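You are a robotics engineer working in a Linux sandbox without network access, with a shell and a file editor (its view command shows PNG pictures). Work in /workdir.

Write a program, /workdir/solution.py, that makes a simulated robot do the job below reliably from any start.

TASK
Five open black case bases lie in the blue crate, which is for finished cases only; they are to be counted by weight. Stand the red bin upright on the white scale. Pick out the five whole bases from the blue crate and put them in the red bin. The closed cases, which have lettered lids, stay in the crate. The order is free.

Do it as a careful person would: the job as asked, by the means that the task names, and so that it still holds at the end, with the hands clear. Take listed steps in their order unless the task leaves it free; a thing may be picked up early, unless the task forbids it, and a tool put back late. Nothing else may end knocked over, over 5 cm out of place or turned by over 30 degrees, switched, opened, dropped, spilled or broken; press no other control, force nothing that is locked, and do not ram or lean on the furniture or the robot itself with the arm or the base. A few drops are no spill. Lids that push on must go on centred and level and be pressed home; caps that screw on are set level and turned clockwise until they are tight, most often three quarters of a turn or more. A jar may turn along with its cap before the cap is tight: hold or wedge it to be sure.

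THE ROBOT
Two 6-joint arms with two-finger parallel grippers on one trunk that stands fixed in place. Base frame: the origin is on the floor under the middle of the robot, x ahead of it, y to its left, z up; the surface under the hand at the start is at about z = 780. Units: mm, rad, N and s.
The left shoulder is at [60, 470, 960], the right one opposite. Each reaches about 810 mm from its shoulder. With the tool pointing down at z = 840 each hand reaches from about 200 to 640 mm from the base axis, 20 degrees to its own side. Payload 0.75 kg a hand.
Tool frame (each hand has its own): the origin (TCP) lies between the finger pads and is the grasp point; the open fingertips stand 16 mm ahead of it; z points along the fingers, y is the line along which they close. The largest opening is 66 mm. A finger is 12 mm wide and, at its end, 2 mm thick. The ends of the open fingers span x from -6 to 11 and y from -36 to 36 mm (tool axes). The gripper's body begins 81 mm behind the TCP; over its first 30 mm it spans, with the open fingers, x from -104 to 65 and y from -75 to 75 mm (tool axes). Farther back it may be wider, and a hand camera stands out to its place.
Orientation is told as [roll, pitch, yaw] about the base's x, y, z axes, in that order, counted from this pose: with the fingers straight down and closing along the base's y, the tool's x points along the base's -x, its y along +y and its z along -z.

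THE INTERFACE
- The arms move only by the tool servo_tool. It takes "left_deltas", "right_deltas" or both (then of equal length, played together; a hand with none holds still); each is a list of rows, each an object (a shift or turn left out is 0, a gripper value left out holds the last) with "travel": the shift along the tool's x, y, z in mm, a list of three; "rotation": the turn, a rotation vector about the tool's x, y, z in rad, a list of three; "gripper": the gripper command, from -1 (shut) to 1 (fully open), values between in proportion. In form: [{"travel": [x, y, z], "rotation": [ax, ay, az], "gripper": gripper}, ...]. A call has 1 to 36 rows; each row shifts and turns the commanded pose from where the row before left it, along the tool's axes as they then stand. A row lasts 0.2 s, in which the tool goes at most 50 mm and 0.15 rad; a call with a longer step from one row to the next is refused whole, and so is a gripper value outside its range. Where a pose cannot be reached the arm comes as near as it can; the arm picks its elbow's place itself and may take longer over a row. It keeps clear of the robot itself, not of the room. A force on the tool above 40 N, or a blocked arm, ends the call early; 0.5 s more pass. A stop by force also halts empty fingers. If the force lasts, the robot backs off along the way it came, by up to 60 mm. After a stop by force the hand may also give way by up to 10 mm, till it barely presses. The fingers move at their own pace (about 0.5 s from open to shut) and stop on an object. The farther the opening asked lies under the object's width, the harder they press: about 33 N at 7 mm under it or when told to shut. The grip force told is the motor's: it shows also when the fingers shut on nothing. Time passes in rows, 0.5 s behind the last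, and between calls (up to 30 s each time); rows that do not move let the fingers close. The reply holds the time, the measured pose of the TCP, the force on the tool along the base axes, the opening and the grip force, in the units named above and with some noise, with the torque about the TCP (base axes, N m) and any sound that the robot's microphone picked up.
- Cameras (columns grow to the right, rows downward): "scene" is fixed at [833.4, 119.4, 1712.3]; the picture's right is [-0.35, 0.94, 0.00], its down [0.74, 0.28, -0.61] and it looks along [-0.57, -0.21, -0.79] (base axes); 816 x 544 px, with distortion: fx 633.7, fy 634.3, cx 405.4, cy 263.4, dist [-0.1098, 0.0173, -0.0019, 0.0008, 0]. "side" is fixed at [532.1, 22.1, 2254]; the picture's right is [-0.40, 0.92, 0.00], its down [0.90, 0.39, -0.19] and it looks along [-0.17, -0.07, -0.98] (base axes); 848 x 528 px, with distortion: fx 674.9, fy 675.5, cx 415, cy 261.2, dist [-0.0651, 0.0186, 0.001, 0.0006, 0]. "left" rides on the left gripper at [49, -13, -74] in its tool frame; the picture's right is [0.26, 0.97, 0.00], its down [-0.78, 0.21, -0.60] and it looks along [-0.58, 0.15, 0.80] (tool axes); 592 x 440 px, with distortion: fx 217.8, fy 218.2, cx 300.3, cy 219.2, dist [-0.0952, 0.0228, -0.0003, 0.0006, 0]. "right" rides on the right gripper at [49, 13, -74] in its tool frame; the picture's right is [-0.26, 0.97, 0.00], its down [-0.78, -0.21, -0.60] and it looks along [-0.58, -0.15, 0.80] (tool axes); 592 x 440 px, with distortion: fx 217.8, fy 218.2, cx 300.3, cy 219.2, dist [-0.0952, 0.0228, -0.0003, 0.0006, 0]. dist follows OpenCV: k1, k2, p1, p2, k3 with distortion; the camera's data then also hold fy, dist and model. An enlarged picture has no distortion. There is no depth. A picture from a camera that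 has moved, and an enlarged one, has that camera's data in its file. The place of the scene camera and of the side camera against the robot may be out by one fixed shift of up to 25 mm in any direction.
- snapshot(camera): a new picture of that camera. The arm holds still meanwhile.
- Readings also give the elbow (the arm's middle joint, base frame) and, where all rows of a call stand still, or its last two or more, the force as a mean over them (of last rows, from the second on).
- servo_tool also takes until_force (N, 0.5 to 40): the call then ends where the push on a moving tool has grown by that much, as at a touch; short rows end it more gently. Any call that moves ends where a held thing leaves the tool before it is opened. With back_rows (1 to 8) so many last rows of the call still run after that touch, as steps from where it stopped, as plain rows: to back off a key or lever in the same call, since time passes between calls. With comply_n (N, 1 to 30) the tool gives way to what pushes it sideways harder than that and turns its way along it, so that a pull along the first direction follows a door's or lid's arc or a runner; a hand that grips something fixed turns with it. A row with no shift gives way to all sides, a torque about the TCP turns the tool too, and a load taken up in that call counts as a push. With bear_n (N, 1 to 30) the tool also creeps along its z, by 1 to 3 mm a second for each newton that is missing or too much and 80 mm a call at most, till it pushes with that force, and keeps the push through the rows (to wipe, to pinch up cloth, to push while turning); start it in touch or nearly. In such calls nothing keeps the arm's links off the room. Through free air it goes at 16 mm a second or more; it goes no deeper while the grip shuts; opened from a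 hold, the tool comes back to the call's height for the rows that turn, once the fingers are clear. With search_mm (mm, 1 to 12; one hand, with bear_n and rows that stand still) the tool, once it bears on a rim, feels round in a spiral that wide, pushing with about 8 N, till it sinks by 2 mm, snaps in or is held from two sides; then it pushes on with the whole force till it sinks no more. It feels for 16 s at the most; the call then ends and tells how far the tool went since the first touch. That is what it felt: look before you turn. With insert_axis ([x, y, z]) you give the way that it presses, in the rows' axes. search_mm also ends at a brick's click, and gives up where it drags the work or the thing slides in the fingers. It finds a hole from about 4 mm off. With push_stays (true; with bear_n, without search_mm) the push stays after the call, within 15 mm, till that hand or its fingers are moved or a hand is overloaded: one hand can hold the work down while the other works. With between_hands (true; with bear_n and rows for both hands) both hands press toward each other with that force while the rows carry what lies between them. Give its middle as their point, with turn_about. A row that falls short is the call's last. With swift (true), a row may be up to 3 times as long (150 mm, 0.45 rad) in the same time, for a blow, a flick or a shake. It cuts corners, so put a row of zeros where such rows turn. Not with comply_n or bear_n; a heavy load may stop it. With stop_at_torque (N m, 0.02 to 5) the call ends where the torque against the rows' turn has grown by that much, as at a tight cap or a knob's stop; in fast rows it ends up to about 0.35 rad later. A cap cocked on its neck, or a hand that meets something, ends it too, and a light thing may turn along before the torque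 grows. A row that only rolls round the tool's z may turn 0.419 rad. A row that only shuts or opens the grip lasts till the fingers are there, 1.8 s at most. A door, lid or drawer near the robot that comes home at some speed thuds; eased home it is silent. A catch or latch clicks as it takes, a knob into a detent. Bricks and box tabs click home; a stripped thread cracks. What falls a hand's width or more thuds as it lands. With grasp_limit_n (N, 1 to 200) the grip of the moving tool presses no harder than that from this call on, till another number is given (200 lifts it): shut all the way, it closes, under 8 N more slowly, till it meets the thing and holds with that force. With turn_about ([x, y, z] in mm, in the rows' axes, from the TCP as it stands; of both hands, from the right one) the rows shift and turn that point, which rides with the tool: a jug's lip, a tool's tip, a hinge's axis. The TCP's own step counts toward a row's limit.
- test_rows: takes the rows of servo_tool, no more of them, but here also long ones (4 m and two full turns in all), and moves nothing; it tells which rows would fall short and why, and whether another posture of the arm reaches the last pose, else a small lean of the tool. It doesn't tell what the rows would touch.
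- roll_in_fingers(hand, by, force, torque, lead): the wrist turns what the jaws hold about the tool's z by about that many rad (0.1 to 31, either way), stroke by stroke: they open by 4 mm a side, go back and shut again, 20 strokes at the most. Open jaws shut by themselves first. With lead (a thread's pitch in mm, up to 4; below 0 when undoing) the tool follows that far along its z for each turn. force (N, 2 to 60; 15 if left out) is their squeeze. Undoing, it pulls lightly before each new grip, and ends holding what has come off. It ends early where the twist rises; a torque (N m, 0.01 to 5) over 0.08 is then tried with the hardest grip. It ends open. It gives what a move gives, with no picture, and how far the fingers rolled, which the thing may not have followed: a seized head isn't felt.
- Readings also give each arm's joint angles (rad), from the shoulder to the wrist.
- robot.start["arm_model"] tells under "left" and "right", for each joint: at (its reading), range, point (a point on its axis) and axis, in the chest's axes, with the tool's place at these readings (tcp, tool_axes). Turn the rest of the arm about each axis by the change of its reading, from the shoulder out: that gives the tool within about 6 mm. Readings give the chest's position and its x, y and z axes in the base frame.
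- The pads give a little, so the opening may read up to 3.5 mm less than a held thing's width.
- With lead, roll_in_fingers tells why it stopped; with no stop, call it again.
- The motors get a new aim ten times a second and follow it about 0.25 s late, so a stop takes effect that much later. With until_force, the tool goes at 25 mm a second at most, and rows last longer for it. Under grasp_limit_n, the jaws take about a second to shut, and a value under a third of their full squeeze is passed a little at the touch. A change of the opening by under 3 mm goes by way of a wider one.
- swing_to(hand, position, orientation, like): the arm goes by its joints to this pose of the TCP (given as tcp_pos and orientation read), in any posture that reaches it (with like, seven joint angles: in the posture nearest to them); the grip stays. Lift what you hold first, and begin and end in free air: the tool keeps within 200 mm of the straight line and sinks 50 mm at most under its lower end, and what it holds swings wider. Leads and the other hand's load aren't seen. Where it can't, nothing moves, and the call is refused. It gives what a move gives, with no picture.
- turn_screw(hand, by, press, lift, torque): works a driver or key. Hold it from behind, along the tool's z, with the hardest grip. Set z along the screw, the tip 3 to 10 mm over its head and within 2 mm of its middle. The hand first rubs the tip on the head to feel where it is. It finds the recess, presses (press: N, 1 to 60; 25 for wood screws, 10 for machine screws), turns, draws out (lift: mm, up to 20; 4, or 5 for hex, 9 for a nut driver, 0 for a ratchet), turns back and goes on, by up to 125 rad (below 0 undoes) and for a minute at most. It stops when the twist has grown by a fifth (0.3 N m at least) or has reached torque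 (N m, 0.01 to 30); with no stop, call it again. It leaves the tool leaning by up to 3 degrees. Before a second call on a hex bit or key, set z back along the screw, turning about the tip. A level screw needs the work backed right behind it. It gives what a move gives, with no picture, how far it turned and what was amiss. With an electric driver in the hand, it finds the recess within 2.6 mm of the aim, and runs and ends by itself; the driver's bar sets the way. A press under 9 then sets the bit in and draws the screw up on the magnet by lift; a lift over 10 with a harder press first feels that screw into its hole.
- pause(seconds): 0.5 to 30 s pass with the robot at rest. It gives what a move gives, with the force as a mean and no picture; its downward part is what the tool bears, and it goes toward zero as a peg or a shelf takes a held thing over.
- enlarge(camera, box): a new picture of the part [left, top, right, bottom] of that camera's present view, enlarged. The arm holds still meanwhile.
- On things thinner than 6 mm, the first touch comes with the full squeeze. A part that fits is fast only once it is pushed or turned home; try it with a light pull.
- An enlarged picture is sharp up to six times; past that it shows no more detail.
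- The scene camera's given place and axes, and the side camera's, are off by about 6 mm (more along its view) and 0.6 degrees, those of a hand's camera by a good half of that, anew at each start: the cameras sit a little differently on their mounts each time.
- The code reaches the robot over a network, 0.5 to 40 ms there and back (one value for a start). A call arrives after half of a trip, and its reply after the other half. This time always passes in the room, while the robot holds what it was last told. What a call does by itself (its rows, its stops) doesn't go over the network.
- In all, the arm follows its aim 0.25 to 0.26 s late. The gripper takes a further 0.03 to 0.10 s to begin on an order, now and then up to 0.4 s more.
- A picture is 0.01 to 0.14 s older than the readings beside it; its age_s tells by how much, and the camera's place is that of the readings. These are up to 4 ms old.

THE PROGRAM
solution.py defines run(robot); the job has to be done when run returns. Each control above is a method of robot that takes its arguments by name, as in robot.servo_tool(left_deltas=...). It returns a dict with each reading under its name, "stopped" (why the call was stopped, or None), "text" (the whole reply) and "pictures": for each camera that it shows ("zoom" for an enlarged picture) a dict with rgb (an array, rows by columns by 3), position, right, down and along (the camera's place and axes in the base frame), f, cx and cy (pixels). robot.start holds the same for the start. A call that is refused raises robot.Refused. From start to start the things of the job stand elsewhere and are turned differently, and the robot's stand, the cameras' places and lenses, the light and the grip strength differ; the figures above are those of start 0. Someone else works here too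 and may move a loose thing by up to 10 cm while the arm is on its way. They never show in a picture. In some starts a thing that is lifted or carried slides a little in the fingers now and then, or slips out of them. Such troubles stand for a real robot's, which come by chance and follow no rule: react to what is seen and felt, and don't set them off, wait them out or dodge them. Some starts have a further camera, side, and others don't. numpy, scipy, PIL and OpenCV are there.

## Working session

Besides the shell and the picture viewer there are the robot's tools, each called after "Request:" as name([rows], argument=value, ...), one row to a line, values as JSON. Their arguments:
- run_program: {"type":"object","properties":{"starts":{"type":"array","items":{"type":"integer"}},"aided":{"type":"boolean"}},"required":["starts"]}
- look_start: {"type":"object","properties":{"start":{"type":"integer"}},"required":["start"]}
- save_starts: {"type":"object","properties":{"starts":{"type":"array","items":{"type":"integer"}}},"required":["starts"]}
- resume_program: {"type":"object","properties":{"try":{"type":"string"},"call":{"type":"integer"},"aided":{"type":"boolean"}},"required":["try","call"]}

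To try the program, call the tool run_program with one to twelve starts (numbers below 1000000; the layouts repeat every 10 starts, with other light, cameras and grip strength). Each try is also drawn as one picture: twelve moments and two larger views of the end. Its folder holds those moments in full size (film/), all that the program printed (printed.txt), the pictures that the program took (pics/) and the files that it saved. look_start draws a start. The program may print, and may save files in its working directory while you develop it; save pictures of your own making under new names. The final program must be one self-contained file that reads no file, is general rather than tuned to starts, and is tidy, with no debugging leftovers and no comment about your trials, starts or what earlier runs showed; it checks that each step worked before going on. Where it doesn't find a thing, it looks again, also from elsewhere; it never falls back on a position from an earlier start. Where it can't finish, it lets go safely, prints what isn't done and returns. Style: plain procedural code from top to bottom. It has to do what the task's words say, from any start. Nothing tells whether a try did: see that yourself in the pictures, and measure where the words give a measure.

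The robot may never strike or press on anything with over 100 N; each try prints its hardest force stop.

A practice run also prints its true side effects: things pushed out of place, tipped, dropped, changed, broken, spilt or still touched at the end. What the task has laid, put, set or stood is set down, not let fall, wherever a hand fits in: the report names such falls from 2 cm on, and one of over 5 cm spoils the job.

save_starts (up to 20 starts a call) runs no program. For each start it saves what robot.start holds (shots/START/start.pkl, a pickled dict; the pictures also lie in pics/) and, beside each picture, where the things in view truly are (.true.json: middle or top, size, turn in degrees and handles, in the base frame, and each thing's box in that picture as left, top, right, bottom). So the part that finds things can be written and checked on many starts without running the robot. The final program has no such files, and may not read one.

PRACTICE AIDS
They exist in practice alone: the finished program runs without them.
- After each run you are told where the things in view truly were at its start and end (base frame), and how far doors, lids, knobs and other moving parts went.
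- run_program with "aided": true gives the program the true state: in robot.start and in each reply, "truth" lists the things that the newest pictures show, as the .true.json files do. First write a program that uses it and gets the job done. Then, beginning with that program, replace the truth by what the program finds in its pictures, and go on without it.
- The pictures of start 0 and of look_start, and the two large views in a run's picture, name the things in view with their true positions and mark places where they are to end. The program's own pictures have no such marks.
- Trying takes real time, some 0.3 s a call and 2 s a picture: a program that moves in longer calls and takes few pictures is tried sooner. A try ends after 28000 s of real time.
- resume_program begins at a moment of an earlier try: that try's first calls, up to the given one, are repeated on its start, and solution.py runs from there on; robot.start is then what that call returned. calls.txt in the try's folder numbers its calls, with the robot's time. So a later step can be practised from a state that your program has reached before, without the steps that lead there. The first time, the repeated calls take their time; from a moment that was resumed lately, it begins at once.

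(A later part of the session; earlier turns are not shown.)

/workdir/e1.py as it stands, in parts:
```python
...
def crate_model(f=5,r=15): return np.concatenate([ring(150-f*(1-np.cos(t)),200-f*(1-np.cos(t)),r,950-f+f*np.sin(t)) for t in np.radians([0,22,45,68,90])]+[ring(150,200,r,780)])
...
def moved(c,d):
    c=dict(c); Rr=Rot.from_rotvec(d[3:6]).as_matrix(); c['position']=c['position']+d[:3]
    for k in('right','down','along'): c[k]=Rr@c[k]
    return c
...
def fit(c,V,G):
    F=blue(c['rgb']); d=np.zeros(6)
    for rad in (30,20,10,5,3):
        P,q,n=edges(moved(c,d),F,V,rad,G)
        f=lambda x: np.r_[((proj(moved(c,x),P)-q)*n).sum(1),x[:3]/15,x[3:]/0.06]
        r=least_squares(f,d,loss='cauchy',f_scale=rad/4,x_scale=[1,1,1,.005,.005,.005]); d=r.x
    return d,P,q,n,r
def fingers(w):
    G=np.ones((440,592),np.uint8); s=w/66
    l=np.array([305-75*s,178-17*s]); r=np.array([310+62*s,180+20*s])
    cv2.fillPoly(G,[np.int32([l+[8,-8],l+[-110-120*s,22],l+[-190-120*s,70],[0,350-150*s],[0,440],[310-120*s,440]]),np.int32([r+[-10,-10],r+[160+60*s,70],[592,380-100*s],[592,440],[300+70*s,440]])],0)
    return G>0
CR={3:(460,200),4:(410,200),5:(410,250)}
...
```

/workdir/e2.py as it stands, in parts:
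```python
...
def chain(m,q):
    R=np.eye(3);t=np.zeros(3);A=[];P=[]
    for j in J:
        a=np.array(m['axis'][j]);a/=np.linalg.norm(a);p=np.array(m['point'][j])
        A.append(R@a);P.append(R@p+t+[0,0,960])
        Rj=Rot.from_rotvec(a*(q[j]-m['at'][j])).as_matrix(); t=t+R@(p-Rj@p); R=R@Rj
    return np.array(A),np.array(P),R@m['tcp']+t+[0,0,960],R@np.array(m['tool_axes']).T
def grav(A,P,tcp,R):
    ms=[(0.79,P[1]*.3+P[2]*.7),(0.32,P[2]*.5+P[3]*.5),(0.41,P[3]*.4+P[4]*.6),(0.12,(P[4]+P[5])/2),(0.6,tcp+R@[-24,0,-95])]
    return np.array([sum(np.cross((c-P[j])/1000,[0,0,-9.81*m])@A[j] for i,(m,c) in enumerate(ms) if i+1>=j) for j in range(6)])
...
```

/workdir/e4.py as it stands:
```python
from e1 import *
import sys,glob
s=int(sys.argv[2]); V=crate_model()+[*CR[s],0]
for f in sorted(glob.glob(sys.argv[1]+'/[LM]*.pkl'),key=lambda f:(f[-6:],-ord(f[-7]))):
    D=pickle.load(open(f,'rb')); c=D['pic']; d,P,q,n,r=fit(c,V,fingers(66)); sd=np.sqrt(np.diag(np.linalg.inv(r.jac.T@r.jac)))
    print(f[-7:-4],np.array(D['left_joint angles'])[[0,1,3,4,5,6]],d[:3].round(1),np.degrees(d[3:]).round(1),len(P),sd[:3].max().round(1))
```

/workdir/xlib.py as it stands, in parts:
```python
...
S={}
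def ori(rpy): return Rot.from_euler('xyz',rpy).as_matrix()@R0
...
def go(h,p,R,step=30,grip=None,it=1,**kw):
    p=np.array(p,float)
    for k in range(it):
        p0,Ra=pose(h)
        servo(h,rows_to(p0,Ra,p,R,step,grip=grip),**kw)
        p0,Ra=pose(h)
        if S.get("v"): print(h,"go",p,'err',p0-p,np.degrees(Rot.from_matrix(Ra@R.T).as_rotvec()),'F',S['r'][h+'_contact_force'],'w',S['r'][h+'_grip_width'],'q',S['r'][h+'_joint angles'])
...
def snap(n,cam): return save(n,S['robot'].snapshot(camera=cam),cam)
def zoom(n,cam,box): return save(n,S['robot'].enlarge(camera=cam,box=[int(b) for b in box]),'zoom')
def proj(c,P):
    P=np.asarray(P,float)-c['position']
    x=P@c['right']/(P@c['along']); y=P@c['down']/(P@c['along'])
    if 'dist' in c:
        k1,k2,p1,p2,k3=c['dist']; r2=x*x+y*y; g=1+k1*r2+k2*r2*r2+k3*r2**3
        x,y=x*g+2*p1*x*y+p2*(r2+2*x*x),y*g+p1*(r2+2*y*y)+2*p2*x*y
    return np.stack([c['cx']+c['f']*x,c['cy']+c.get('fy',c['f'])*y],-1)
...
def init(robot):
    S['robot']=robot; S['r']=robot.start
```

Request:
run_program(starts=[3], aided=true)

```text
start 3: the program ran to its end; ended at 117 s after 137 calls; force stops 0; side effects: none; picture: runs/006_start3/film.png
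truly, at the start (base frame, mm): parts bin middle [372.0, -381.0, 842.0], turned -1.0 degrees; scale pan top [420.0, -92.0, 798.0], turned 0.0 degrees; case base middle [525.0, 90.0, 803.0], turned 0.0 degrees; case base middle [390.0, 209.0, 803.0], turned 0.0 degrees; case base middle [395.0, 90.0, 803.0], turned 0.0 degrees; case base middle [526.0, 211.0, 828.0], turned 3.0 degrees; case base middle [392.0, 308.0, 804.0], turned 3.0 degrees; scale middle [420.0, -110.0, 789.0], turned 0.0 degrees; finished case crate middle [460.0, 200.0, 865.0], turned -90.0 degrees; scale tare button middle [475.0, -196.0, 799.0], slid to -0.0 (shut 0.0, open 2.0); ribbed case lid middle [516.0, 221.0, 806.0], turned 2.0 degrees; card case middle [516.0, 221.0, 803.0], turned 2.0 degrees; ribbed case lid middle [516.0, 314.0, 831.0], turned 1.0 degrees; card case middle [516.0, 314.0, 829.0], turned 1.0 degrees; ribbed case lid middle [517.0, 315.0, 806.0], turned -1.0 degrees
truly, at the end (base frame, mm): parts bin middle [372.0, -381.0, 842.0], turned -1.0 degrees; scale pan top [420.0, -92.0, 798.0], turned 0.0 degrees; case base middle [525.0, 90.0, 803.0], turned 0.0 degrees; case base middle [390.0, 209.0, 803.0], turned 0.0 degrees; case base middle [395.0, 90.0, 803.0], turned 0.0 degrees; case base middle [526.0, 211.0, 828.0], turned 3.0 degrees; case base middle [392.0, 308.0, 804.0], turned 3.0 degrees; finished case crate middle [460.0, 200.0, 865.0], turned -90.0 degrees; ribbed case lid middle [516.0, 314.0, 831.0], turned 1.0 degrees; ribbed case lid middle [516.0, 221.0, 806.0], turned 2.0 degrees; card case middle [516.0, 314.0, 829.0], turned 1.0 degrees; card case middle [516.0, 221.0, 803.0], turned 2.0 degrees; ribbed case lid middle [517.0, 315.0,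 806.0], turned -1.0 degrees; card case middle [517.0, 315.0, 804.0], turned -1.0 degrees; scale middle [420.0, -110.0, 789.0], turned 0.0 degrees; scale tare button middle [475.0, -196.0, 799.0], slid to -0.0 (shut 0.0, open 2.0)
truly, parts that move: scale tare button slides from 0 (shut) to 2 (open) mm: -0 at the start, -0 to -0 on the way, -0 at the end
```

```bash
cd /workdir; python3 e4.py runs/006_start3 3
```

```text
M00 [0.64 0.4  0.92 0.01 1.85 0.64] [-5.1 -3.8 -5. ] [ 0.2 -3.5  1.5] 108 2.0
L00 [0.64 0.39 0.92 0.01 1.85 0.64] [-5.  -3.9 -5.1] [ 0.2 -3.5  1.5] 107 2.0
L01 [ 0.65  0.33  0.97 -0.    1.83  0.64] [-4.2 -4.  -5.2] [ 0.1 -3.4  1.6] 114 2.2
L02 [0.64 0.38 0.95 0.   1.84 0.65] [-4.7 -4.7 -5.1] [ 0.2 -3.5  1.5] 109 1.9
L03 [ 0.64  0.33  0.96 -0.01  1.83  0.64] [-4.9 -3.9 -5.2] [ 0.1 -3.5  1.6] 113 2.1
M04 [ 0.65  0.37  0.95 -0.01  1.84  0.65] [-4.5 -4.5 -4.9] [ 0.2 -3.5  1.5] 110 2.0
L04 [ 0.65  0.37  0.95 -0.01  1.84  0.65] [-4.7 -4.2 -5.2] [ 0.2 -3.5  1.5] 110 2.0
L05 [0.64 0.37 0.94 0.01 1.84 0.64] [-5.2 -3.8 -5.4] [ 0.2 -3.6  1.5] 111 2.0
L06 [ 0.65  0.32  0.97 -0.    1.83  0.65] [-4.8 -4.  -5.3] [ 0.1 -3.5  1.6] 116 2.1
L07 [0.64 0.38 0.93 0.   1.85 0.63] [-5.3 -3.5 -5.4] [ 0.2 -3.6  1.5] 110 2.0
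M08 [ 0.68  0.71  0.26  0.    2.17 -0.12] [-5.8 -7.4 -4.7] [ 0.2 -3.3  2.4] 126 1.6
L08 [ 0.68  0.71  0.26  0.    2.17 -0.12] [-5.5 -7.7 -5. ] [ 0.2 -3.2  2.4] 126 1.5
L09 [ 0.71  0.81  0.24 -0.    2.09 -0.66] [-4.7 -4.9 -3.6] [-0.5 -3.4  1.9] 86 2.7
L10 [ 0.71  0.81  0.23 -0.    2.1  -0.66] [-3.2 -5.6 -2.5] [-0.5 -3.3  1.9] 86 2.7
L11 [ 0.72  0.75  0.28  0.    1.98 -0.85] [-3.7 -3.5 -4.4] [-0.5 -2.9  1.6] 84 3.0
M12 [ 0.72  0.74  0.24 -0.01  2.   -0.86] [-3.  -4.5 -7.7] [ 0.1 -2.3  1.8] 85 3.2
L12 [ 0.72  0.75  0.23 -0.01  2.02 -0.86] [-0.5 -5.7 -2. ] [-0.6 -2.7  1.9] 86 3.4
L13 [ 0.72  0.77  0.27 -0.01  2.01 -0.86] [-5.  -3.5 -4.2] [-0.4 -3.2  1.6] 82 3.0
L14 [ 0.72  0.72  0.25  0.    2.14 -0.85] [-4.7 -4.2 -4.1] [-0.4 -3.3  2. ] 94 3.0
L15 [ 0.71  0.74  0.25  0.    2.15 -0.85] [-5.3 -4.3 -4.3] [-0.3 -3.4  2. ] 92 2.9
M16 [ 0.72  0.73  0.26  0.    2.14 -0.85] [-4.5 -3.6 -4.5] [-0.4 -3.2  2. ] 91 3.0
L16 [ 0.72  0.73  0.26  0.    2.14 -0.85] [-4.1 -3.6 -4.1] [-0.4 -3.2  2. ] 90 3.1
L17 [ 0.75  0.79  0.25  0.    2.11 -0.82] [-4.7 -3.6 -3.7] [-0.5 -3.2  1.8] 83 3.0
L18 [ 0.76  0.78  0.25 -0.    2.12 -0.81] [-4.5 -3.5 -3.5] [-0.5 -3.2  1.8] 83 3.1
L19 [ 0.81  0.73  0.32  0.    1.93 -0.76] [-1.2 -1.8 -2.5] [-1.  -2.3  1.5] 94 3.1
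M20 [ 0.82  0.73  0.29 -0.01  1.95 -0.76] [-1.3 -2.1 -3.2] [-1.  -2.3  1.6] 94 3.3
L20 [ 0.82  0.73  0.27 -0.01  1.96 -0.76] [-0.8 -2.3 -2.1] [-1.1 -2.3  1.6] 96 3.3
L21 [ 0.81  0.76  0.23  0.01  1.99 -0.76] [ 0.2 -4.1 -1.2] [-1.  -2.2  1.8] 96 3.3
L22 [ 0.81  0.76  0.22  0.    2.16 -0.76] [-3.4 -6.7 -2. ] [-0.7 -3.1  2.2] 88 3.5
L23 [ 0.81  0.76  0.21  0.    2.16 -0.76] [-3.1 -7.2 -1.8] [-0.6 -3.1  2.3] 88 3.5
M24 [ 0.67  0.29  1.04  0.    1.81 -2.44] [-2.9 -1.8  1.6] [-0.  -3.9  1.8] 88 3.5
L24 [ 0.67  0.29  1.04  0.    1.81 -2.44] [-3.5 -2.3  1. ] [ 0.  -4.   1.7] 88 3.5
L25 [ 0.68  0.26  1.09  0.    1.78 -2.42] [-2.9 -1.4  1.1] [-0.1 -3.9  1.6] 90 3.6
L26 [ 0.67  0.32  1.04  0.    1.81 -2.44] [-3.5 -4.1  1.1] [ 0.3 -4.   1.6] 81 3.5
L27 [ 0.67  0.26  1.07 -0.    1.79 -2.43] [-2.6 -1.7  1. ] [-0.1 -3.8  1.7] 92 3.7
M28 [ 0.68  0.3   1.05 -0.01  1.81 -2.42] [-3.4 -3.6  1.1] [ 0.2 -4.1  1.5] 86 3.5
L28 [ 0.67  0.3   1.05 -0.01  1.81 -2.42] [-3.5 -2.3  0.9] [ 0.  -4.1  1.6] 86 3.4
L29 [ 0.67  0.29  1.06  0.01  1.8  -2.44] [-3.4 -3.2  1.3] [ 0.2 -4.   1.7] 84 3.5
L30 [ 0.68  0.26  1.07 -0.    1.79 -2.43] [-2.4 -1.4  1.3] [-0.1 -3.8  1.7] 91 3.7
L31 [ 0.67  0.3   1.04 -0.01  1.81 -2.44] [-3.6 -3.9  0.9] [ 0.3 -4.   1.6] 84 3.7
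```

```bash
cd /workdir; cat > e5.py <<'E'
exec(open('e2.py').read().split('for s in CR:')[0])
def load(s,files):
    m=pickle.load(open(f'shots/{s}/start.pkl','rb'))['arm_model']['left']; L=[]
    for f in files:
        D=pickle.load(open(f,'rb')); q=np.array(D['left_joint angles']); A,P,tcp,R=chain(m,q); c=D['pic']
        mv=np.linalg.norm(np.array(D['left_tcp_pos'])+ori(D['left_orientation'])@[49,-13,-74]-c['position'])
        if mv>1.2: continue
        L.append((c,A,P,tcp,R,grav(A,P,tcp,R),q,fit(c,crate_model()+[*CR[s],0],fingers(D['left_grip_width']))[:4],f,mv))
    return L
import glob
LL={s:load(s,sorted(glob.glob(f'runs/00[56]_start{s}/L*.pkl'))) for s in CR}
pickle.dump(LL,open('e5.pkl','wb'))
E
python3 e5.py; cat > e6.py <<'E'
exec(open('e2.py').read().split('for s in CR:')[0])
LL=pickle.load(open('e5.pkl','rb'))
def cam(x,l,mode):
    c,A,P,tcp,R,tau,q=l[:7]
    dq=x[:6]+(x[6:12]*tau if mode&1 else 0)+(x[18:24]*np.tanh(tau/.05) if mode&2 else 0)+(x[24:30]*(q[J]-[.7,.4,1,0,1.7,0]) if mode&4 else 0)
    w=dq@A; v=(dq[:,None]*np.cross(A,c['position']-P)).sum(0)
    return moved(c,np.r_[v+R@x[12:15]*1000,w+R@x[15:18]])
for s,L in LL.items():
    for mode in (0,1,2,3,4,7):
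        def f(x):
            return np.concatenate([((proj(cam(x,l,mode),l[7][1])-l[7][2])*l[7][3]).sum(1) for l in L]+[x[:12]/0.01,x[12:15]/.001,x[15:18]/0.002,x[18:]/0.005])
        r=least_squares(f,np.zeros(30),loss='cauchy'); x=r.x
        print(s,len(L),mode,'med',np.median(abs(r.fun)).round(2),'90%',np.percentile(abs(r.fun),90).round(2),'off',np.degrees(x[:6]).round(1),'comp',np.degrees(x[7:12]).round(1),'mnt',(x[12:15]*1000).round(1),'bl',np.degrees(x[20:24]).round(1),'lin',np.degrees(x[24:]).round(1))
E
python3 e6.py
```

```text
3 64 0 med 0.8 90% 6.98 off [ 1.4 -0.2  0.6 -2.4 -2.5  2.2] comp [ 0.  0.  0. -0. -0.] mnt [ 3.5 -0.3  0.8] bl [0. 0. 0. 0.] lin [0. 0. 0. 0. 0. 0.]
3 64 1 med 0.68 90% 6.7 off [ 1.5 -2.2  2.1 -2.6 -3.   2.2] comp [ 0.2 -0.2  0.9  1.1 -0.1] mnt [ 2.2 -1.1  4. ] bl [0. 0. 0. 0.] lin [0. 0. 0. 0. 0. 0.]
3 64 2 med 0.79 90% 7.15 off [ 1.5 -0.2  0.3 -2.5 -2.3  2.2] comp [ 0.  0.  0. -0.  0.] mnt [ 2.9 -0.1  2.7] bl [0.1 0.1 0.1 0.1] lin [0. 0. 0. 0. 0. 0.]
3 64 3 med 0.66 90% 6.73 off [ 1.6 -2.1  1.8 -2.7 -2.8  2.3] comp [ 0.2 -0.1  0.2  1.2  0. ] mnt [ 2.1 -1.   4.6] bl [0.  0.1 0.  0. ] lin [0. 0. 0. 0. 0. 0.]
3 64 4 med 0.61 90% 6.62 off [ 1.5 -1.4  1.5 -2.6 -2.8  2.2] comp [ 0.  0. -0. -0.  0.] mnt [ 1.9 -0.8  5.6] bl [ 0. -0.  0. -0.] lin [ 0.2  0.2 -0.6 -1.5 -0.7 -0.1]
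3 64 7 med 0.61 90% 6.91 off [ 1.6 -1.7  1.  -2.7 -2.7  2.3] comp [ 0.1  0.1 -2.1  0.3 -0. ] mnt [ 2.3 -0.5  5.1] bl [ 0.1  0.2 -0.1 -0.1] lin [ 0.  -0.2 -0.6 -2.2 -0.6 -0.1]
4 27 0 med 0.9 90% 2.64 off [-0.5  0.3  0.6  1.8 -1.6 -1.8] comp [ 0. -0.  0.  0. -0.] mnt [ 1.3 -1.4  2.3] bl [0. 0. 0. 0.] lin [0. 0. 0. 0. 0. 0.]
4 27 1 med 0.75 90% 2.57 off [-0.5 -1.2  2.   1.9 -1.8 -0. ] comp [ 0.1 -0.3  0.6  2.2  7.5] mnt [-0.3 -0.7  6.8] bl [0. 0. 0. 0.] lin [0. 0. 0. 0. 0. 0.]
4 27 2 med 0.85 90% 2.5 off [-0.6  0.3  0.4  1.9 -1.6 -0.2] comp [-0.  0.  0.  0.  0.] mnt [ 1.1 -0.4  2.8] bl [ 0.1 -0.   0.1  0.6] lin [0. 0. 0. 0. 0. 0.]
4 27 3 med 0.71 90% 2.41 off [-0.5 -0.9  2.2  1.9 -1.9 -0.1] comp [ 0.1 -0.4  1.5  1.7  0. ] mnt [-0.  -0.4  5.3] bl [ 0.  -0.2  0.   0.4] lin [0. 0. 0. 0. 0. 0.]
4 27 4 med 0.72 90% 2.4 off [-0.6 -0.6  1.9  1.9 -2.4 -0. ] comp [-0.  0.  0. -0. -0.] mnt [-0.  -0.6  2.9] bl [ 0. -0. -0.  0.] lin [ 0.2 -0.2 -0.7 -0.2 -0.3 -0. ]
4 27 7 med 0.68 90% 2.16 off [-0.6 -2.6  3.5  1.9 -1.8 -0.1] comp [ 0.3 -0.7 -0.2  0.8  0. ] mnt [ 0.1 -0.4  6.2] bl [ 0.  -0.1  0.   0.6] lin [ 0.1 -1.8 -0.5 -1.  -0.8 -0. ]
5 31 0 med 1.65 90% 9.32 off [-0.1  2.4 -1.  -1.5  1.1 -1.4] comp [-0. -0. -0. -0. -0.] mnt [ 1.5  1.5 -7.2] bl [0. 0. 0. 0.] lin [0. 0. 0. 0. 0. 0.]
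5 31 1 med 1.11 90% 7.9 off [ 0.   1.7  0.6 -1.7  2.1 -1. ] comp [-0.1 -0.8  3.2  6.4  8.3] mnt [-0.2  1.5  8.3] bl [0. 0. 0. 0.] lin [0. 0. 0. 0. 0. 0.]
5 31 2 med 1.52 90% 8.4 off [-0.4  1.9 -1.8 -1.3  1.8 -1.5] comp [-0.  0.  0.  0.  0.] mnt [1.4 1.4 0.5] bl [-0.   0.3  0.4  0.5] lin [0. 0. 0. 0. 0. 0.]
5 31 3 med 1.13 90% 7.81 off [-0.   1.7  0.6 -1.7  2.1 -1. ] comp [-0.1 -0.8  3.3  6.4  0. ] mnt [-0.1  1.4  8.3] bl [ 0.1 -0.   0.   0.5] lin [0. 0. 0. 0. 0. 0.]
5 31 4 med 1.13 90% 8.48 off [ 0.1  1.1 -1.1 -1.6  1.7 -1. ] comp [-0.  0.  0. -0.  0.] mnt [-0.4  1.2  1. ] bl [ 0.  0.  0. -0.] lin [-1.1 -2.3 -1.6 -0.8 -2.  -0.2]
5 31 7 med 1.02 90% 6.73 off [-0.1 -0.1  1.1 -1.5  2.1 -1.2] comp [ 0.1 -0.9  4.4  5.1  0. ] mnt [-1.2  0.3  7.4] bl [ 0.1 -0.1  0.2  0.6] lin [-1.  -1.7 -0.4  0.6 -0.3 -0.1]
```

```bash
cd /workdir; cat > e7.py <<'E'
exec(open('e6.py').read().split('for s,L in LL')[0])
for s in (3,5):
    L=LL[s][:36]
    def f(x):
        return np.concatenate([((proj(cam(x,l,1),l[7][1])-l[7][2])*l[7][3]).sum(1) for l in L]+[x[:12]/0.01,x[12:15]/.001,x[15:18]/0.002,x[18:]/0.005])
    x=least_squares(f,np.zeros(30),loss='cauchy').x
    for l in L:
        e0=((proj(cam(x,l,1),l[7][1])-l[7][2])*l[7][3]).sum(1)
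        if np.median(abs(e0))<2.5 and s==3: continue
        out=[]
        for j in range(6):
            g=lambda d:((proj(cam(x+d*(np.arange(30)==j),l,1),l[7][1])-l[7][2])*l[7][3]).sum(1)
            r=least_squares(g,[0.],loss='soft_l1'); out.append((np.median(abs(r.fun)).round(1),j,np.degrees(r.x[0]).round(1)))
        print(s,l[8][-7:-4],l[6][J],'tau',l[5][3:],'mv',round(l[9],1),np.median(abs(e0)).round(1),[tuple(float(v) for v in o) for o in sorted(out)[:2]])
E
python3 e7.py
```

```text
3 L04 [0.78 0.82 0.24 0.07 2.   0.52] tau [0.02 0.18 0.01] mv 1.0 8.3 [(0.6, 2.0, -2.0), (0.6, 4.0, -2.0)]
3 L06 [ 0.66  0.83  0.25  0.15  2.1  -0.07] tau [-0.09  0.12  0.02] mv 0.5 13.9 [(0.4, 2.0, -2.9), (0.6, 1.0, -2.1)]
3 L07 [ 0.84  0.54  0.8  -0.15  1.59  0.01] tau [ 0.1   0.28 -0.02] mv 0.8 25.0 [(0.3, 2.0, 4.0), (1.6, 1.0, 3.4)]
3 L12 [ 0.87  0.75  0.27 -0.    2.21 -1.31] tau [-0.12 -0.02  0.01] mv 0.8 14.5 [(0.2, 2.0, -2.9), (2.1, 1.0, -2.5)]
3 L14 [ 0.74  0.32  0.99  0.06  1.8  -1.64] tau [-0.17  0.02 -0.01] mv 0.9 16.7 [(0.3, 2.0, 2.6), (0.4, 1.0, 2.8)]
3 L16 [ 0.68  0.72  0.28  0.18  2.14 -2.15] tau [-0.18 -0.07 -0.01] mv 1.0 8.4 [(0.3, 2.0, -3.4), (1.8, 5.0, -2.3)]
3 L19 [ 0.8   0.78  0.31  0.12  1.94 -2.25] tau [-0.16 -0.01 -0.02] mv 1.0 12.4 [(0.2, 2.0, -3.2), (0.3, 3.0, 3.8)]
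3 L20 [ 0.79  0.79  0.23  0.1   1.99 -2.12] tau [-0.15  0.01 -0.02] mv 0.7 6.1 [(0.1, 2.0, 1.5), (0.7, 3.0, -1.8)]
3 L23 [ 0.87  0.41  1.05 -0.07  1.71 -0.71] tau [-0.04  0.09 -0.01] mv 1.1 7.9 [(0.5, 1.0, 1.0), (0.6, 2.0, 1.2)]
3 L27 [ 0.65  0.67  0.32 -0.03  2.21  0.62] tau [ 0.09  0.07 -0.01] mv 0.7 7.5 [(0.6, 2.0, -2.0), (2.9, 4.0, -0.7)]
3 L29 [ 0.76  0.67  0.39 -0.13  1.87  1.91] tau [0.19 0.09 0.03] mv 1.0 3.1 [(0.9, 2.0, -1.8), (1.7, 5.0, -1.6)]
3 L31 [0.69 0.84 0.25 0.12 2.   1.93] tau [ 0.06 -0.01  0.  ] mv 0.4 15.3 [(1.0, 1.0, -2.7), (1.4, 2.0, -2.7)]
5 L00 [ 0.45 -0.04  1.76 -0.2   1.39  0.48] tau [ 0.19  0.14 -0.02] mv 0.9 2.1 [(0.1, 1.0, 0.4), (0.2, 3.0, 0.3)]
5 L01 [ 0.52 -0.2   1.83 -0.14  1.26  0.54] tau [0.16 0.29 0.  ] mv 0.8 0.6 [(0.4, 2.0, -0.0), (0.4, 4.0, -0.1)]
5 L02 [ 0.65  0.23  1.29 -0.17  1.53  0.65] tau [ 0.19  0.17 -0.01] mv 1.0 1.5 [(1.1, 0.0, -0.1), (1.1, 5.0, -1.7)]
5 L03 [ 0.85  0.29  1.21 -0.01  1.4   0.85] tau [0.11 0.25 0.03] mv 0.9 0.8 [(0.3, 0.0, 0.1), (0.4, 4.0, -0.1)]
5 L04 [0.73 0.81 0.3  0.04 2.12 0.13] tau [-0.01  0.09  0.  ] mv 0.5 13.2 [(1.0, 4.0, 5.9), (1.3, 2.0, 3.1)]
5 L05 [ 0.45  0.35  1.17  0.25  1.76 -0.31] tau [-0.21  0.04  0.04] mv 0.4 17.3 [(0.8, 1.0, -2.9), (2.5, 2.0, -2.7)]
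5 L06 [ 0.87  0.72  0.34 -0.05  2.13  0.04] tau [ 0.04  0.11 -0.01] mv 0.7 4.6 [(0.6, 4.0, 1.4), (0.7, 2.0, 1.3)]
5 L07 [ 0.84  0.59  0.73 -0.15  1.63  0.01] tau [ 0.1   0.27 -0.02] mv 0.8 8.1 [(0.6, 4.0, -2.4), (1.1, 1.0, -1.3)]
5 L08 [ 0.26  0.12  1.37  0.21  1.71 -1.28] tau [-0.28  0.01  0.02] mv 1.0 1.0 [(0.3, 5.0, 0.9), (0.4, 1.0, 0.2)]
5 L09 [ 0.53  0.15  1.23  0.24  1.72 -1.  ] tau [-0.28  0.1   0.01] mv 0.5 0.4 [(0.3, 2.0, 0.0), (0.3, 5.0, 0.1)]
5 L10 [ 0.53  0.08  1.6  -0.18  1.35 -1.01] tau [-0.    0.14 -0.03] mv 0.7 0.3 [(0.3, 2.0, -0.0), (1.1, 4.0, 0.2)]
5 L11 [ 0.62 -0.2   1.63 -0.17  1.74 -0.97] tau [-0.    0.06 -0.01] mv 0.6 1.8 [(0.9, 1.0, -0.4), (1.1, 2.0, -0.4)]
5 L12 [ 0.92  0.72  0.32  0.05  2.14 -1.39] tau [-0.14 -0.    0.01] mv 1.0 13.8 [(1.0, 2.0, 3.4), (1.1, 4.0, 2.8)]
5 L13 [ 0.84  0.57  0.7   0.07  2.14 -1.53] tau [-0.17 -0.18  0.04] mv 0.7 1.4 [(1.3, 2.0, -1.5), (2.4, 4.0, -0.3)]
5 L14 [ 0.73  0.02  1.34  0.07  1.72 -1.66] tau [-0.18  0.03 -0.01] mv 0.7 0.3 [(0.4, 1.0, 0.1), (0.4, 3.0, 0.0)]
5 L15 [ 0.68 -0.01  1.39  0.01  1.92 -1.71] tau [-0.14 -0.13  0.02] mv 0.8 0.4 [(0.2, 1.0, -0.3), (0.4, 2.0, -0.2)]
5 L16 [ 0.65  0.49  0.71  0.23  1.89 -2.37] tau [-0.22 -0.06 -0.03] mv 0.9 1.0 [(0.5, 5.0, 1.2), (1.1, 0.0, 0.0)]
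5 L17 [ 0.53 -0.3   2.    0.04  1.27 -2.58] tau [-0.1  -0.   -0.02] mv 1.0 1.6 [(0.5, 0.0, 0.2), (0.7, 3.0, 0.2)]
5 L18 [ 0.73  0.26  1.26  0.09  1.28 -2.39] tau [-0.16  0.12 -0.04] mv 0.7 1.7 [(0.2, 0.0, -0.3), (0.2, 1.0, 0.3)]
5 L19 [ 0.83  0.52  0.73  0.13  1.84 -2.23] tau [-0.18 -0.05 -0.02] mv 0.6 0.6 [(0.4, 5.0, -0.9), (0.6, 2.0, -0.0)]
5 L20 [ 0.64  0.52  0.67  0.06  2.07 -0.92] tau [-0.14  0.01  0.02] mv 0.9 0.3 [(0.3, 0.0, -0.0), (0.4, 2.0, -0.1)]
5 L21 [ 0.81  0.11  1.55 -0.26  1.52 -0.74] tau [ 0.08  0.07 -0.02] mv 0.7 0.6 [(0.8, 0.0, -0.1), (1.0, 5.0, -0.7)]
5 L23 [ 0.89  0.14  1.42 -0.07  1.58 -0.68] tau [-0.04  0.11 -0.01] mv 0.9 0.9 [(0.6, 5.0, -0.7), (0.7, 0.0, -0.1)]
5 L24 [ 0.35 -0.01  1.49  0.1   1.57  0.35] tau [-0.02  0.2   0.02] mv 0.2 4.0 [(0.3, 0.0, 0.8), (0.8, 3.0, 0.5)]
5 L25 [ 0.9   0.27  1.28 -0.03  1.37  0.9 ] tau [0.13 0.24 0.02] mv 0.4 0.5 [(0.2, 3.0, -0.2), (0.3, 0.0, -0.1)]
5 L26 [ 0.67  0.22  1.11 -0.    1.96  0.68] tau [ 0.09  0.01 -0.01] mv 0.8 0.3 [(0.3, 1.0, -0.1), (0.4, 0.0, 0.1)]
5 L27 [ 0.56  0.27  0.96 -0.06  1.87  0.54] tau [ 0.11  0.15 -0.  ] mv 0.8 1.3 [(0.8, 1.0, -0.4), (0.9, 0.0, 0.4)]
5 L28 [ 0.71 -0.07  1.78  0.14  1.26  1.87] tau [0.04 0.07 0.02] mv 0.7 0.5 [(0.3, 1.0, -0.1), (0.3, 5.0, -0.4)]
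5 L29 [ 0.74  0.35  0.93 -0.12  1.64  1.93] tau [0.2  0.09 0.03] mv 0.9 0.9 [(0.3, 1.0, 0.2), (0.4, 2.0, 0.2)]
5 L30 [ 0.7   0.44  1.   -0.24  1.58  1.88] tau [0.29 0.04 0.03] mv 0.8 1.0 [(0.8, 3.0, -0.0), (0.9, 1.0, -0.2)]
5 L31 [0.68 0.59 0.74 0.21 1.79 1.92] tau [-0.   -0.03 -0.01] mv 0.5 0.6 [(0.4, 5.0, 0.1), (0.5, 0.0, -0.0)]
```

```bash
cd /workdir; cat xlib.py - > solution.py <<'E'
def run(robot):
    init(robot)
    go('right',[250,-380,1120],ori([0,0,0]))
    k=0
    for p,e in (([430,170,1030],[0,0,0]),([450,110,1120],[-.1,0,-0.8]),([400,120,1020],[-.2,0,-0.8]),([410,70,1110],[0,0,-2.2]),([400,150,1080],[0,0,-2.4])):
        go('left',p,ori(e)); print(S['r']['clock'],S['r']['left_joint angles'],S['r']['left_contact_force'],S['r']['left_torque'],S['r']['text'].split('clock')[0])
        for w in (0,0,0.5,2):
            if w: S['r']=robot.pause(seconds=w); print('   ',S['r']['clock'],S['r']['left_joint angles'],S['r']['left_contact_force'],S['r']['left_torque'])
            snap(f'L{k:02d}','left'); k+=1
E
```

```text
(no output)
```

Request:
run_program(starts=[3], aided=true)

```text
start 3: the program ran to its end; ended at 29 s after 36 calls; force stops 0; side effects: none; picture: runs/007_start3/film.png
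truly, at the start (base frame, mm): parts bin middle [372.0, -381.0, 842.0], turned -1.0 degrees; scale pan top [420.0, -92.0, 798.0], turned 0.0 degrees; case base middle [525.0, 90.0, 803.0], turned 0.0 degrees; case base middle [390.0, 209.0, 803.0], turned 0.0 degrees; case base middle [395.0, 90.0, 803.0], turned 0.0 degrees; case base middle [526.0, 211.0, 828.0], turned 3.0 degrees; case base middle [392.0, 308.0, 804.0], turned 3.0 degrees; scale middle [420.0, -110.0, 789.0], turned 0.0 degrees; finished case crate middle [460.0, 200.0, 865.0], turned -90.0 degrees; scale tare button middle [475.0, -196.0, 799.0], slid to -0.0 (shut 0.0, open 2.0); ribbed case lid middle [516.0, 221.0, 806.0], turned 2.0 degrees; card case middle [516.0, 221.0, 803.0], turned 2.0 degrees; ribbed case lid middle [516.0, 314.0, 831.0], turned 1.0 degrees; card case middle [516.0, 314.0, 829.0], turned 1.0 degrees; ribbed case lid middle [517.0, 315.0, 806.0], turned -1.0 degrees
truly, at the end (base frame, mm): parts bin middle [372.0, -381.0, 842.0], turned -1.0 degrees; scale pan top [420.0, -92.0, 798.0], turned 0.0 degrees; case base middle [525.0, 90.0, 803.0], turned 0.0 degrees; case base middle [390.0, 209.0, 803.0], turned 0.0 degrees; case base middle [395.0, 90.0, 803.0], turned 0.0 degrees; case base middle [526.0, 211.0, 828.0], turned 3.0 degrees; case base middle [392.0, 308.0, 804.0], turned 3.0 degrees; finished case crate middle [460.0, 200.0, 865.0], turned -90.0 degrees; ribbed case lid middle [516.0, 221.0, 806.0], turned 2.0 degrees; card case middle [516.0, 221.0, 803.0], turned 2.0 degrees; ribbed case lid middle [516.0, 314.0, 831.0], turned 1.0 degrees; card case middle [516.0, 314.0, 829.0], turned 1.0 degrees; ribbed case lid middle [517.0, 315.0,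 806.0], turned -1.0 degrees; card case middle [517.0, 315.0, 804.0], turned -1.0 degrees; scale middle [420.0, -110.0, 789.0], turned 0.0 degrees; scale tare button middle [475.0, -196.0, 799.0], slid to -0.0 (shut 0.0, open 2.0)
truly, parts that move: scale tare button slides from 0 (shut) to 2 (open) mm: -0 at the start, -0 to -0 on the way, -0 at the end
4.3 [0.682, 0.412, 0.0, 1.091, 0.003, 1.646, 0.684] [-14.6, 11.4, -5.4] [0.33, 0.28, 0.01] 
    5.4 [0.682, 0.414, 0.0, 1.089, 0.005, 1.644, 0.684] [-14.7, 10.1, -5.6] [0.33, 0.24, 0.02]
    7.9 [0.682, 0.414, 0.0, 1.087, 0.005, 1.642, 0.684] [-10.6, 9.3, -4.3] [0.28, 0.21, 0.04]
9.6 [0.695, 0.784, 0.0, 0.264, 0.075, 2.112, 0.222] [-3.7, 4.2, -2.8] [0.35, 0.27, 0.06] 
    10.7 [0.695, 0.784, 0.0, 0.248, 0.075, 2.11, 0.222] [3.2, -1.4, 3.7] [0.34, 0.25, 0.06]
    13.2 [0.695, 0.784, 0.0, 0.25, 0.075, 2.108, 0.222] [2.6, -0.8, 1.8] [0.28, 0.24, 0.05]
14.5 [0.712, 0.494, 0.0, 1.045, 0.199, 1.637, -0.075] [17.2, -13.6, 6.7] [0.34, 0.21, -0.01] 
    15.6 [0.714, 0.494, 0.0, 1.052, 0.202, 1.635, -0.077] [-4.6, 3.1, -7.6] [0.08, -0.08, 0.01]
    18.1 [0.714, 0.494, 0.0, 1.051, 0.202, 1.635, -0.077] [-2.7, 1.2, -5.4] [0.08, -0.04, -0.04]
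20.2 [0.801, 0.798, 0.0, 0.255, 0.094, 2.11, -0.761] [4.1, -5.2, 2.7] [0.24, 0.29, -0.07] 
    21.3 [0.801, 0.798, 0.0, 0.264, 0.094, 2.108, -0.761] [4.9, -5.6, 4.0] [0.23, 0.31, -0.04]
    23.9 [0.803, 0.796, 0.0, 0.265, 0.094, 2.108, -0.761] [5.2, -3.1, 3.1] [0.25, 0.24, -0.1]
25.9 [0.759, 0.429, 0.0, 0.925, -0.002, 1.806, -1.642] [17.3, -17.0, 9.8] [0.19, 0.32, 0.03] 
    26.9 [0.759, 0.424, 0.0, 0.93, -0.002, 1.803, -1.642] [18.4, -18.5, 9.9] [0.18, 0.35, 0.0]
    29.5 [0.759, 0.424, 0.0, 0.932, -0.002, 1.801, -1.642] [15.6, -15.0, 7.3] [0.13, 0.29, 0.0]
```

```bash
cd /workdir; python3 e4.py runs/007_start3 3
```

```text
L00 [0.68 0.41 1.09 0.   1.65 0.68] [-7.7 -7.  -5. ] [ 0.5 -3.7  0.9] 60 3.3
L01 [0.68 0.41 1.09 0.   1.65 0.68] [-8.2 -7.1 -5.3] [ 0.5 -3.8  1. ] 59 3.2
L02 [0.68 0.41 1.09 0.01 1.64 0.68] [-8.2 -7.1 -5.4] [ 0.5 -3.9  1. ] 60 3.2
L03 [0.68 0.41 1.09 0.01 1.64 0.68] [-7.7 -7.5 -5.4] [ 0.5 -3.8  1. ] 61 3.2
L04 [0.69 0.78 0.26 0.07 2.11 0.22] [-7.6 -7.4  9.4] [-2.2 -6.1  2.3] 92 3.7
L05 [0.69 0.78 0.26 0.07 2.11 0.22] [-7.7 -7.2  8.3] [-2.1 -5.9  2.3] 92 3.8
L06 [0.69 0.78 0.25 0.07 2.11 0.22] [-7.2 -7.7 -5.7] [ 0.2 -3.3  2.3] 84 3.1
L07 [0.69 0.78 0.25 0.07 2.11 0.22] [-7.5 -8.4 -6.2] [ 0.3 -3.4  2.4] 85 3.1
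L08 [ 0.71  0.49  1.04  0.2   1.64 -0.07] [ 93.4 -26.7  15.1] [ 3.2 22.6  0.6] 36 6.6
L09 [ 0.71  0.49  1.04  0.2   1.64 -0.07] [-12.9   2.8 -22.7] [ 3.3 -0.   1.1] 65 2.1
L10 [ 0.71  0.49  1.05  0.2   1.64 -0.08] [-6.2 -4.3 -5.3] [ 0.3 -3.2  1.2] 65 2.5
L11 [ 0.71  0.49  1.05  0.2   1.64 -0.08] [-5.9 -3.9 -4.8] [ 0.3 -3.2  1.2] 64 2.5
L12 [ 0.8   0.8   0.26  0.09  2.11 -0.76] [-3.7 -4.2  6.1] [-2.1 -4.3  1.9] 75 3.8
L13 [ 0.8   0.8   0.26  0.09  2.11 -0.76] [-3.7 -4.2  5.3] [-2.  -4.2  1.9] 75 3.7
L14 [ 0.8   0.8   0.26  0.09  2.11 -0.76] [-3.7 -4.  -3.1] [-0.3 -2.8  1.8] 70 3.7
L15 [ 0.8   0.8   0.27  0.09  2.11 -0.76] [-3.9 -3.9 -3.1] [-0.4 -2.8  1.8] 70 3.7
L16 [ 0.76  0.43  0.93 -0.    1.81 -1.64] [-3.5 -4.3 -0.7] [-0.1 -3.6  1.4] 96 1.5
L17 [ 0.76  0.43  0.93 -0.    1.81 -1.64] [-3.6 -4.3 -0.8] [-0.1 -3.6  1.4] 96 1.5
L18 [ 0.76  0.42  0.93 -0.    1.8  -1.64] [-3.4 -4.4 -0.5] [-0.1 -3.6  1.4] 98 1.5
L19 [ 0.76  0.42  0.93 -0.    1.8  -1.64] [-3.6 -4.2 -0.3] [-0.1 -3.7  1.4] 97 1.5
```

```bash
cd /workdir
cat xlib.py - > solution.py <<'E'
def run(robot):
    init(robot)
    T={t['name']:t for t in robot.start['truth']}
    cr=np.array(T['finished case crate']['centre'])
    go('right',[250,-380,1120],ori([0,0,0]))
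    rng=np.random.default_rng(1)
    k=0
    for yaw in (0,-0.8,-1.57,-2.4,-3.1,-1.57,0,1.2):
        for j in range(5):
            R=Rot.from_rotvec([rng.uniform(-.35,.2),rng.uniform(-.35,.2),0]).as_matrix()@ori([0,0,yaw])
            p=np.array([cr[0]+rng.uniform(-60,40),cr[1]+rng.uniform(-110,80),rng.uniform(1030,1130)])+R[:,0]*[60,60,0]
            w=p-200*R[:,2]-[60,470,960]; d=w[:2]*min(1,np.sqrt(590**2-w[2]**2)/np.linalg.norm(w[:2])); p[:2]+=d-w[:2]
            go('left',p,R,grip=1)
            S['r']=robot.pause(seconds=1)
            snap(f'L{k:02d}','left'); k+=1
E
```

```text
(no output)
```

Request:
run_program(starts=[3,5], aided=true)

```text
start 3: the program ran to its end; ended at 123 s after 121 calls; force stops 0; side effects: none; picture: runs/008_start3/film.png
truly, at the start (base frame, mm): parts bin middle [372.0, -381.0, 842.0], turned -1.0 degrees; scale pan top [420.0, -92.0, 798.0], turned 0.0 degrees; case base middle [525.0, 90.0, 803.0], turned 0.0 degrees; case base middle [390.0, 209.0, 803.0], turned 0.0 degrees; case base middle [395.0, 90.0, 803.0], turned 0.0 degrees; case base middle [526.0, 211.0, 828.0], turned 3.0 degrees; case base middle [392.0, 308.0, 804.0], turned 3.0 degrees; scale middle [420.0, -110.0, 789.0], turned 0.0 degrees; finished case crate middle [460.0, 200.0, 865.0], turned -90.0 degrees; scale tare button middle [475.0, -196.0, 799.0], slid to -0.0 (shut 0.0, open 2.0); ribbed case lid middle [516.0, 221.0, 806.0], turned 2.0 degrees; card case middle [516.0, 221.0, 803.0], turned 2.0 degrees; ribbed case lid middle [516.0, 314.0, 831.0], turned 1.0 degrees; card case middle [516.0, 314.0, 829.0], turned 1.0 degrees; ribbed case lid middle [517.0, 315.0, 806.0], turned -1.0 degrees
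truly, at the end (base frame, mm): parts bin middle [372.0, -381.0, 842.0], turned -1.0 degrees; scale pan top [420.0, -92.0, 798.0], turned 0.0 degrees; case base middle [525.0, 90.0, 803.0], turned 0.0 degrees; case base middle [390.0, 209.0, 803.0], turned 0.0 degrees; case base middle [395.0, 90.0, 803.0], turned 0.0 degrees; case base middle [526.0, 211.0, 828.0], turned 3.0 degrees; case base middle [392.0, 308.0, 804.0], turned 3.0 degrees; finished case crate middle [460.0, 200.0, 865.0], turned -90.0 degrees; scale middle [420.0, -110.0, 789.0], turned 0.0 degrees; ribbed case lid middle [516.0, 221.0, 806.0], turned 2.0 degrees; card case middle [516.0, 221.0, 803.0], turned 2.0 degrees; ribbed case lid middle [516.0, 314.0, 831.0], turned 1.0 degrees; scale tare button middle [475.0, -196.0, 799.0], slid to -0.0 (shut 0.0, open 2.0); card case middle [516.0, 314.0, 829.0], turned 1.0 degrees; ribbed case lid middle [517.0, 315.0, 806.0], turned -1.0 degrees; card case middle [517.0, 315.0, 804.0], turned -1.0 degrees
truly, parts that move: scale tare button slides from 0 (shut) to 2 (open) mm: -0 at the start, -0 to -0 on the way, -0 at the end

start 5: the program ran to its end; ended at 125 s after 121 calls; force stops 0; side effects: none; picture: runs/008_start5/film.png
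truly, at the start (base frame, mm): parts bin middle [375.0, -409.0, 842.0], turned 82.0 degrees; scale pan top [370.0, -42.0, 798.0], turned 0.0 degrees; case base middle [475.0, 140.0, 803.0], turned 0.0 degrees; case base middle [340.0, 259.0, 803.0], turned 0.0 degrees; case base middle [345.0, 140.0, 803.0], turned 0.0 degrees; case base middle [476.0, 261.0, 828.0], turned 3.0 degrees; case base middle [342.0, 358.0, 804.0], turned 3.0 degrees; scale middle [370.0, -60.0, 789.0], turned 0.0 degrees; finished case crate middle [410.0, 250.0, 865.0], turned -90.0 degrees; scale tare button middle [425.0, -146.0, 799.0], slid to -0.0 (shut 0.0, open 2.0); ribbed case lid middle [466.0, 271.0, 806.0], turned 2.0 degrees; card case middle [466.0, 271.0, 803.0], turned 2.0 degrees; ribbed case lid middle [466.0, 364.0, 831.0], turned 1.0 degrees; card case middle [466.0, 364.0, 829.0], turned 1.0 degrees; ribbed case lid middle [467.0, 365.0, 806.0], turned -1.0 degrees; card case middle [466.0, 365.0, 804.0], turned -1.0 degrees
truly, at the end (base frame, mm): parts bin middle [375.0, -409.0, 842.0], turned 82.0 degrees; scale pan top [370.0, -42.0, 798.0], turned 0.0 degrees; case base middle [475.0, 140.0, 803.0], turned 0.0 degrees; case base middle [340.0, 259.0, 803.0], turned 0.0 degrees; case base middle [345.0, 140.0, 803.0], turned 0.0 degrees; case base middle [476.0, 261.0, 828.0], turned 3.0 degrees; case base middle [342.0, 358.0, 804.0], turned 3.0 degrees; finished case crate middle [410.0, 250.0, 865.0], turned -90.0 degrees; ribbed case lid middle [466.0, 271.0, 806.0], turned 2.0 degrees; card case middle [466.0, 271.0, 803.0], turned 2.0 degrees; scale middle [370.0, -60.0, 789.0], turned 0.0 degrees; ribbed case lid middle [466.0, 364.0, 831.0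], turned 1.0 degrees; card case middle [466.0, 364.0, 829.0], turned 1.0 degrees; ribbed case lid middle [467.0, 365.0, 806.0], turned -1.0 degrees; scale tare button middle [425.0, -146.0, 799.0], slid to -0.0 (shut 0.0, open 2.0); card case middle [466.0, 365.0, 804.0], turned -1.0 degrees
truly, parts that move: scale tare button slides from 0 (shut) to 2 (open) mm: -0 at the start, -0 to -0 on the way, -0 at the end
```

```bash
cd /workdir; sed -i 's/00\[56\]_start/00[68]_start/; s/for s in CR}/for s in (3,5)}/; s/mv>1.2/mv>2/' e5.py; python3 e5.py; python3 e6.py
```

```text
3 72 0 med 0.8 90% 2.2 off [ 1.8 -0.2  0.7 -2.8 -2.6  2.4] comp [-0. -0.  0.  0. -0.] mnt [3.1 0.5 0.7] bl [0. 0. 0. 0.] lin [0. 0. 0. 0. 0. 0.]
3 72 1 med 0.55 90% 1.82 off [ 1.6 -2.7  2.4 -2.8 -2.9  2.4] comp [ 0.2 -0.2  2.   1.8  2.6] mnt [ 0.5 -0.6  6.4] bl [0. 0. 0. 0.] lin [0. 0. 0. 0. 0. 0.]
3 72 2 med 0.75 90% 2.15 off [ 1.6 -0.5  0.6 -2.7 -2.4  2.3] comp [0. 0. 0. 0. 0.] mnt [2.3 0.7 4.2] bl [0.1 0.2 0.2 0.3] lin [0. 0. 0. 0. 0. 0.]
3 72 3 med 0.56 90% 1.81 off [ 1.6 -2.5  2.1 -2.8 -2.9  2.3] comp [ 0.2 -0.2  1.9  1.1  0. ] mnt [ 0.8 -0.6  6. ] bl [0.  0.  0.1 0.1] lin [0. 0. 0. 0. 0. 0.]
3 72 4 med 0.54 90% 1.56 off [ 1.6 -1.5  1.7 -2.8 -2.9 32. ] comp [ 0.  0. -0. -0.  0.] mnt [ 8.  24.4  6.1] bl [ 0.  0.  0. -0.] lin [ 0.4  0.  -0.8 -1.3 -1.   0.1]
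3 72 7 med 0.52 90% 1.56 off [ 1.6 -2.3  3.1 -2.7 -2.9  2.3] comp [ 0.1 -0.4  0.2  0.   0. ] mnt [ 1.2 -0.7  6. ] bl [ 0.   0.   0.1 -0.2] lin [ 0.4 -0.5 -0.6 -1.2 -1.   0.1]
5 40 0 med 0.68 90% 1.94 off [ 0.1  0.9 -0.3 -1.6  0.9 -1. ] comp [-0. -0. -0. -0. -0.] mnt [-1.1 -0.9  0.6] bl [0. 0. 0. 0.] lin [0. 0. 0. 0. 0. 0.]
5 40 1 med 0.52 90% 1.5 off [ 0.2  1.5 -1.3 -1.7  1.1 -0.9] comp [-0.1  0.2 -0.5  0.5  0.2] mnt [-0.8 -0.5  1.2] bl [0. 0. 0. 0.] lin [0. 0. 0. 0. 0. 0.]
5 40 2 med 0.61 90% 1.74 off [ 0.2  0.9 -0.3 -1.7  0.8 -0.9] comp [ 0.  0.  0. -0. -0.] mnt [-0.8 -0.4 -0.4] bl [-0.1 -0.1  0.1 -0. ] lin [0. 0. 0. 0. 0. 0.]
5 40 3 med 0.51 90% 1.49 off [ 0.2  1.5 -1.1 -1.7  1.1 -0.9] comp [-0.1  0.2 -0.3  0.3 -0. ] mnt [-0.7 -0.4  1. ] bl [-0.1 -0.   0.   0. ] lin [0. 0. 0. 0. 0. 0.]
5 40 4 med 0.52 90% 1.47 off [ 0.1  0.7 -0.1 -1.7  0.7 -1. ] comp [ 0.  0. -0.  0. -0.] mnt [ 0.2 -0.6 -1.5] bl [-0. -0. -0.  0.] lin [-0.7 -1.  -0.4  0.2 -0.  -0.1]
5 40 7 med 0.48 90% 1.38 off [ 0.2  0.8 -0.2 -1.8  0.8 -0.9] comp [-0.   0.  -1.7 -0.5 -0.1] mnt [ 0.3 -0.4 -0.6] bl [-0.   0.   0.   0.2] lin [-0.4 -1.  -0.5 -1.1 -0.4 -0. ]
```

```bash
cd /workdir
cat xlib.py - > solution.py <<'E'
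def run(robot):
    init(robot)
    T={t['name']:t for t in robot.start['truth']}
    cr=np.array(T['finished case crate']['centre']); pan=np.array(T['scale pan']['top']); b=np.array(T['parts bin']['centre'])
    def at(h,p,R,g=1):
        go(h,p,R,grip=g); S['r']=robot.pause(seconds=0.8)
    go('left',[300,330,1120],ori([0,0,0]))
    for k,(p,e) in enumerate((([pan[0]-20,pan[1]-100,1100],[0,.1,0]),([b[0]-40,b[1]+30,1080],[0,.1,0]),([pan[0],pan[1]-180,1100],[0,0,1.57]))):
        at('right',p,ori(e)); snap(f'SR{k}','right')
    for k,g in enumerate((1,0,-1)):
        at('right',[pan[0]-40,pan[1]+10,880],ori([0,0,0]),g); snap(f'FR{k}','right'); zoom(f'FRz{k}','right',[190,120,410,280])
    go('right',[pan[0]-40,pan[1]-100,1050],ori([0,0,0]))
    go('right',[250,-380,1120],ori([0,0,0]))
    for k,g in enumerate((1,0,-1)):
        at('left',[min(pan[0]-20,365),pan[1]+105,1010],ori([0,0,-1.57]),g); snap(f'FL{k}','left'); zoom(f'FLz{k}','left',[190,120,410,280])
    for k,(d,e) in enumerate((([0,-40,1090],[0,.17,0]),([-20,90,1090],[0,.17,0]),([-30,0,1090],[0,0,-1.57]),([-30,0,1090],[0,-.17,-3.1]))):
        if k==3: go('left',[cr[0]+d[0],cr[1]+d[1],d[2]],ori([0,0,-2.3]))
        at('left',[cr[0]+d[0],cr[1]+d[1],d[2]],ori(e)); c=snap(f'SL{k}','left')
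        for j,(x,y) in enumerate(((-65,-90),(65,-90),(-65,90),(65,90))):
            u=proj(c,[[cr[0]+x+a,cr[1]+y+bb,815] for a in(-85,85) for bb in(-100,100)]); lo=np.maximum(u.min(0),0); hi=np.minimum(u.max(0),[592,440])
            if (hi-lo).min()>20: zoom(f'SL{k}z{j}','left',[*lo,*hi])
E
```

```text
(no output)
```

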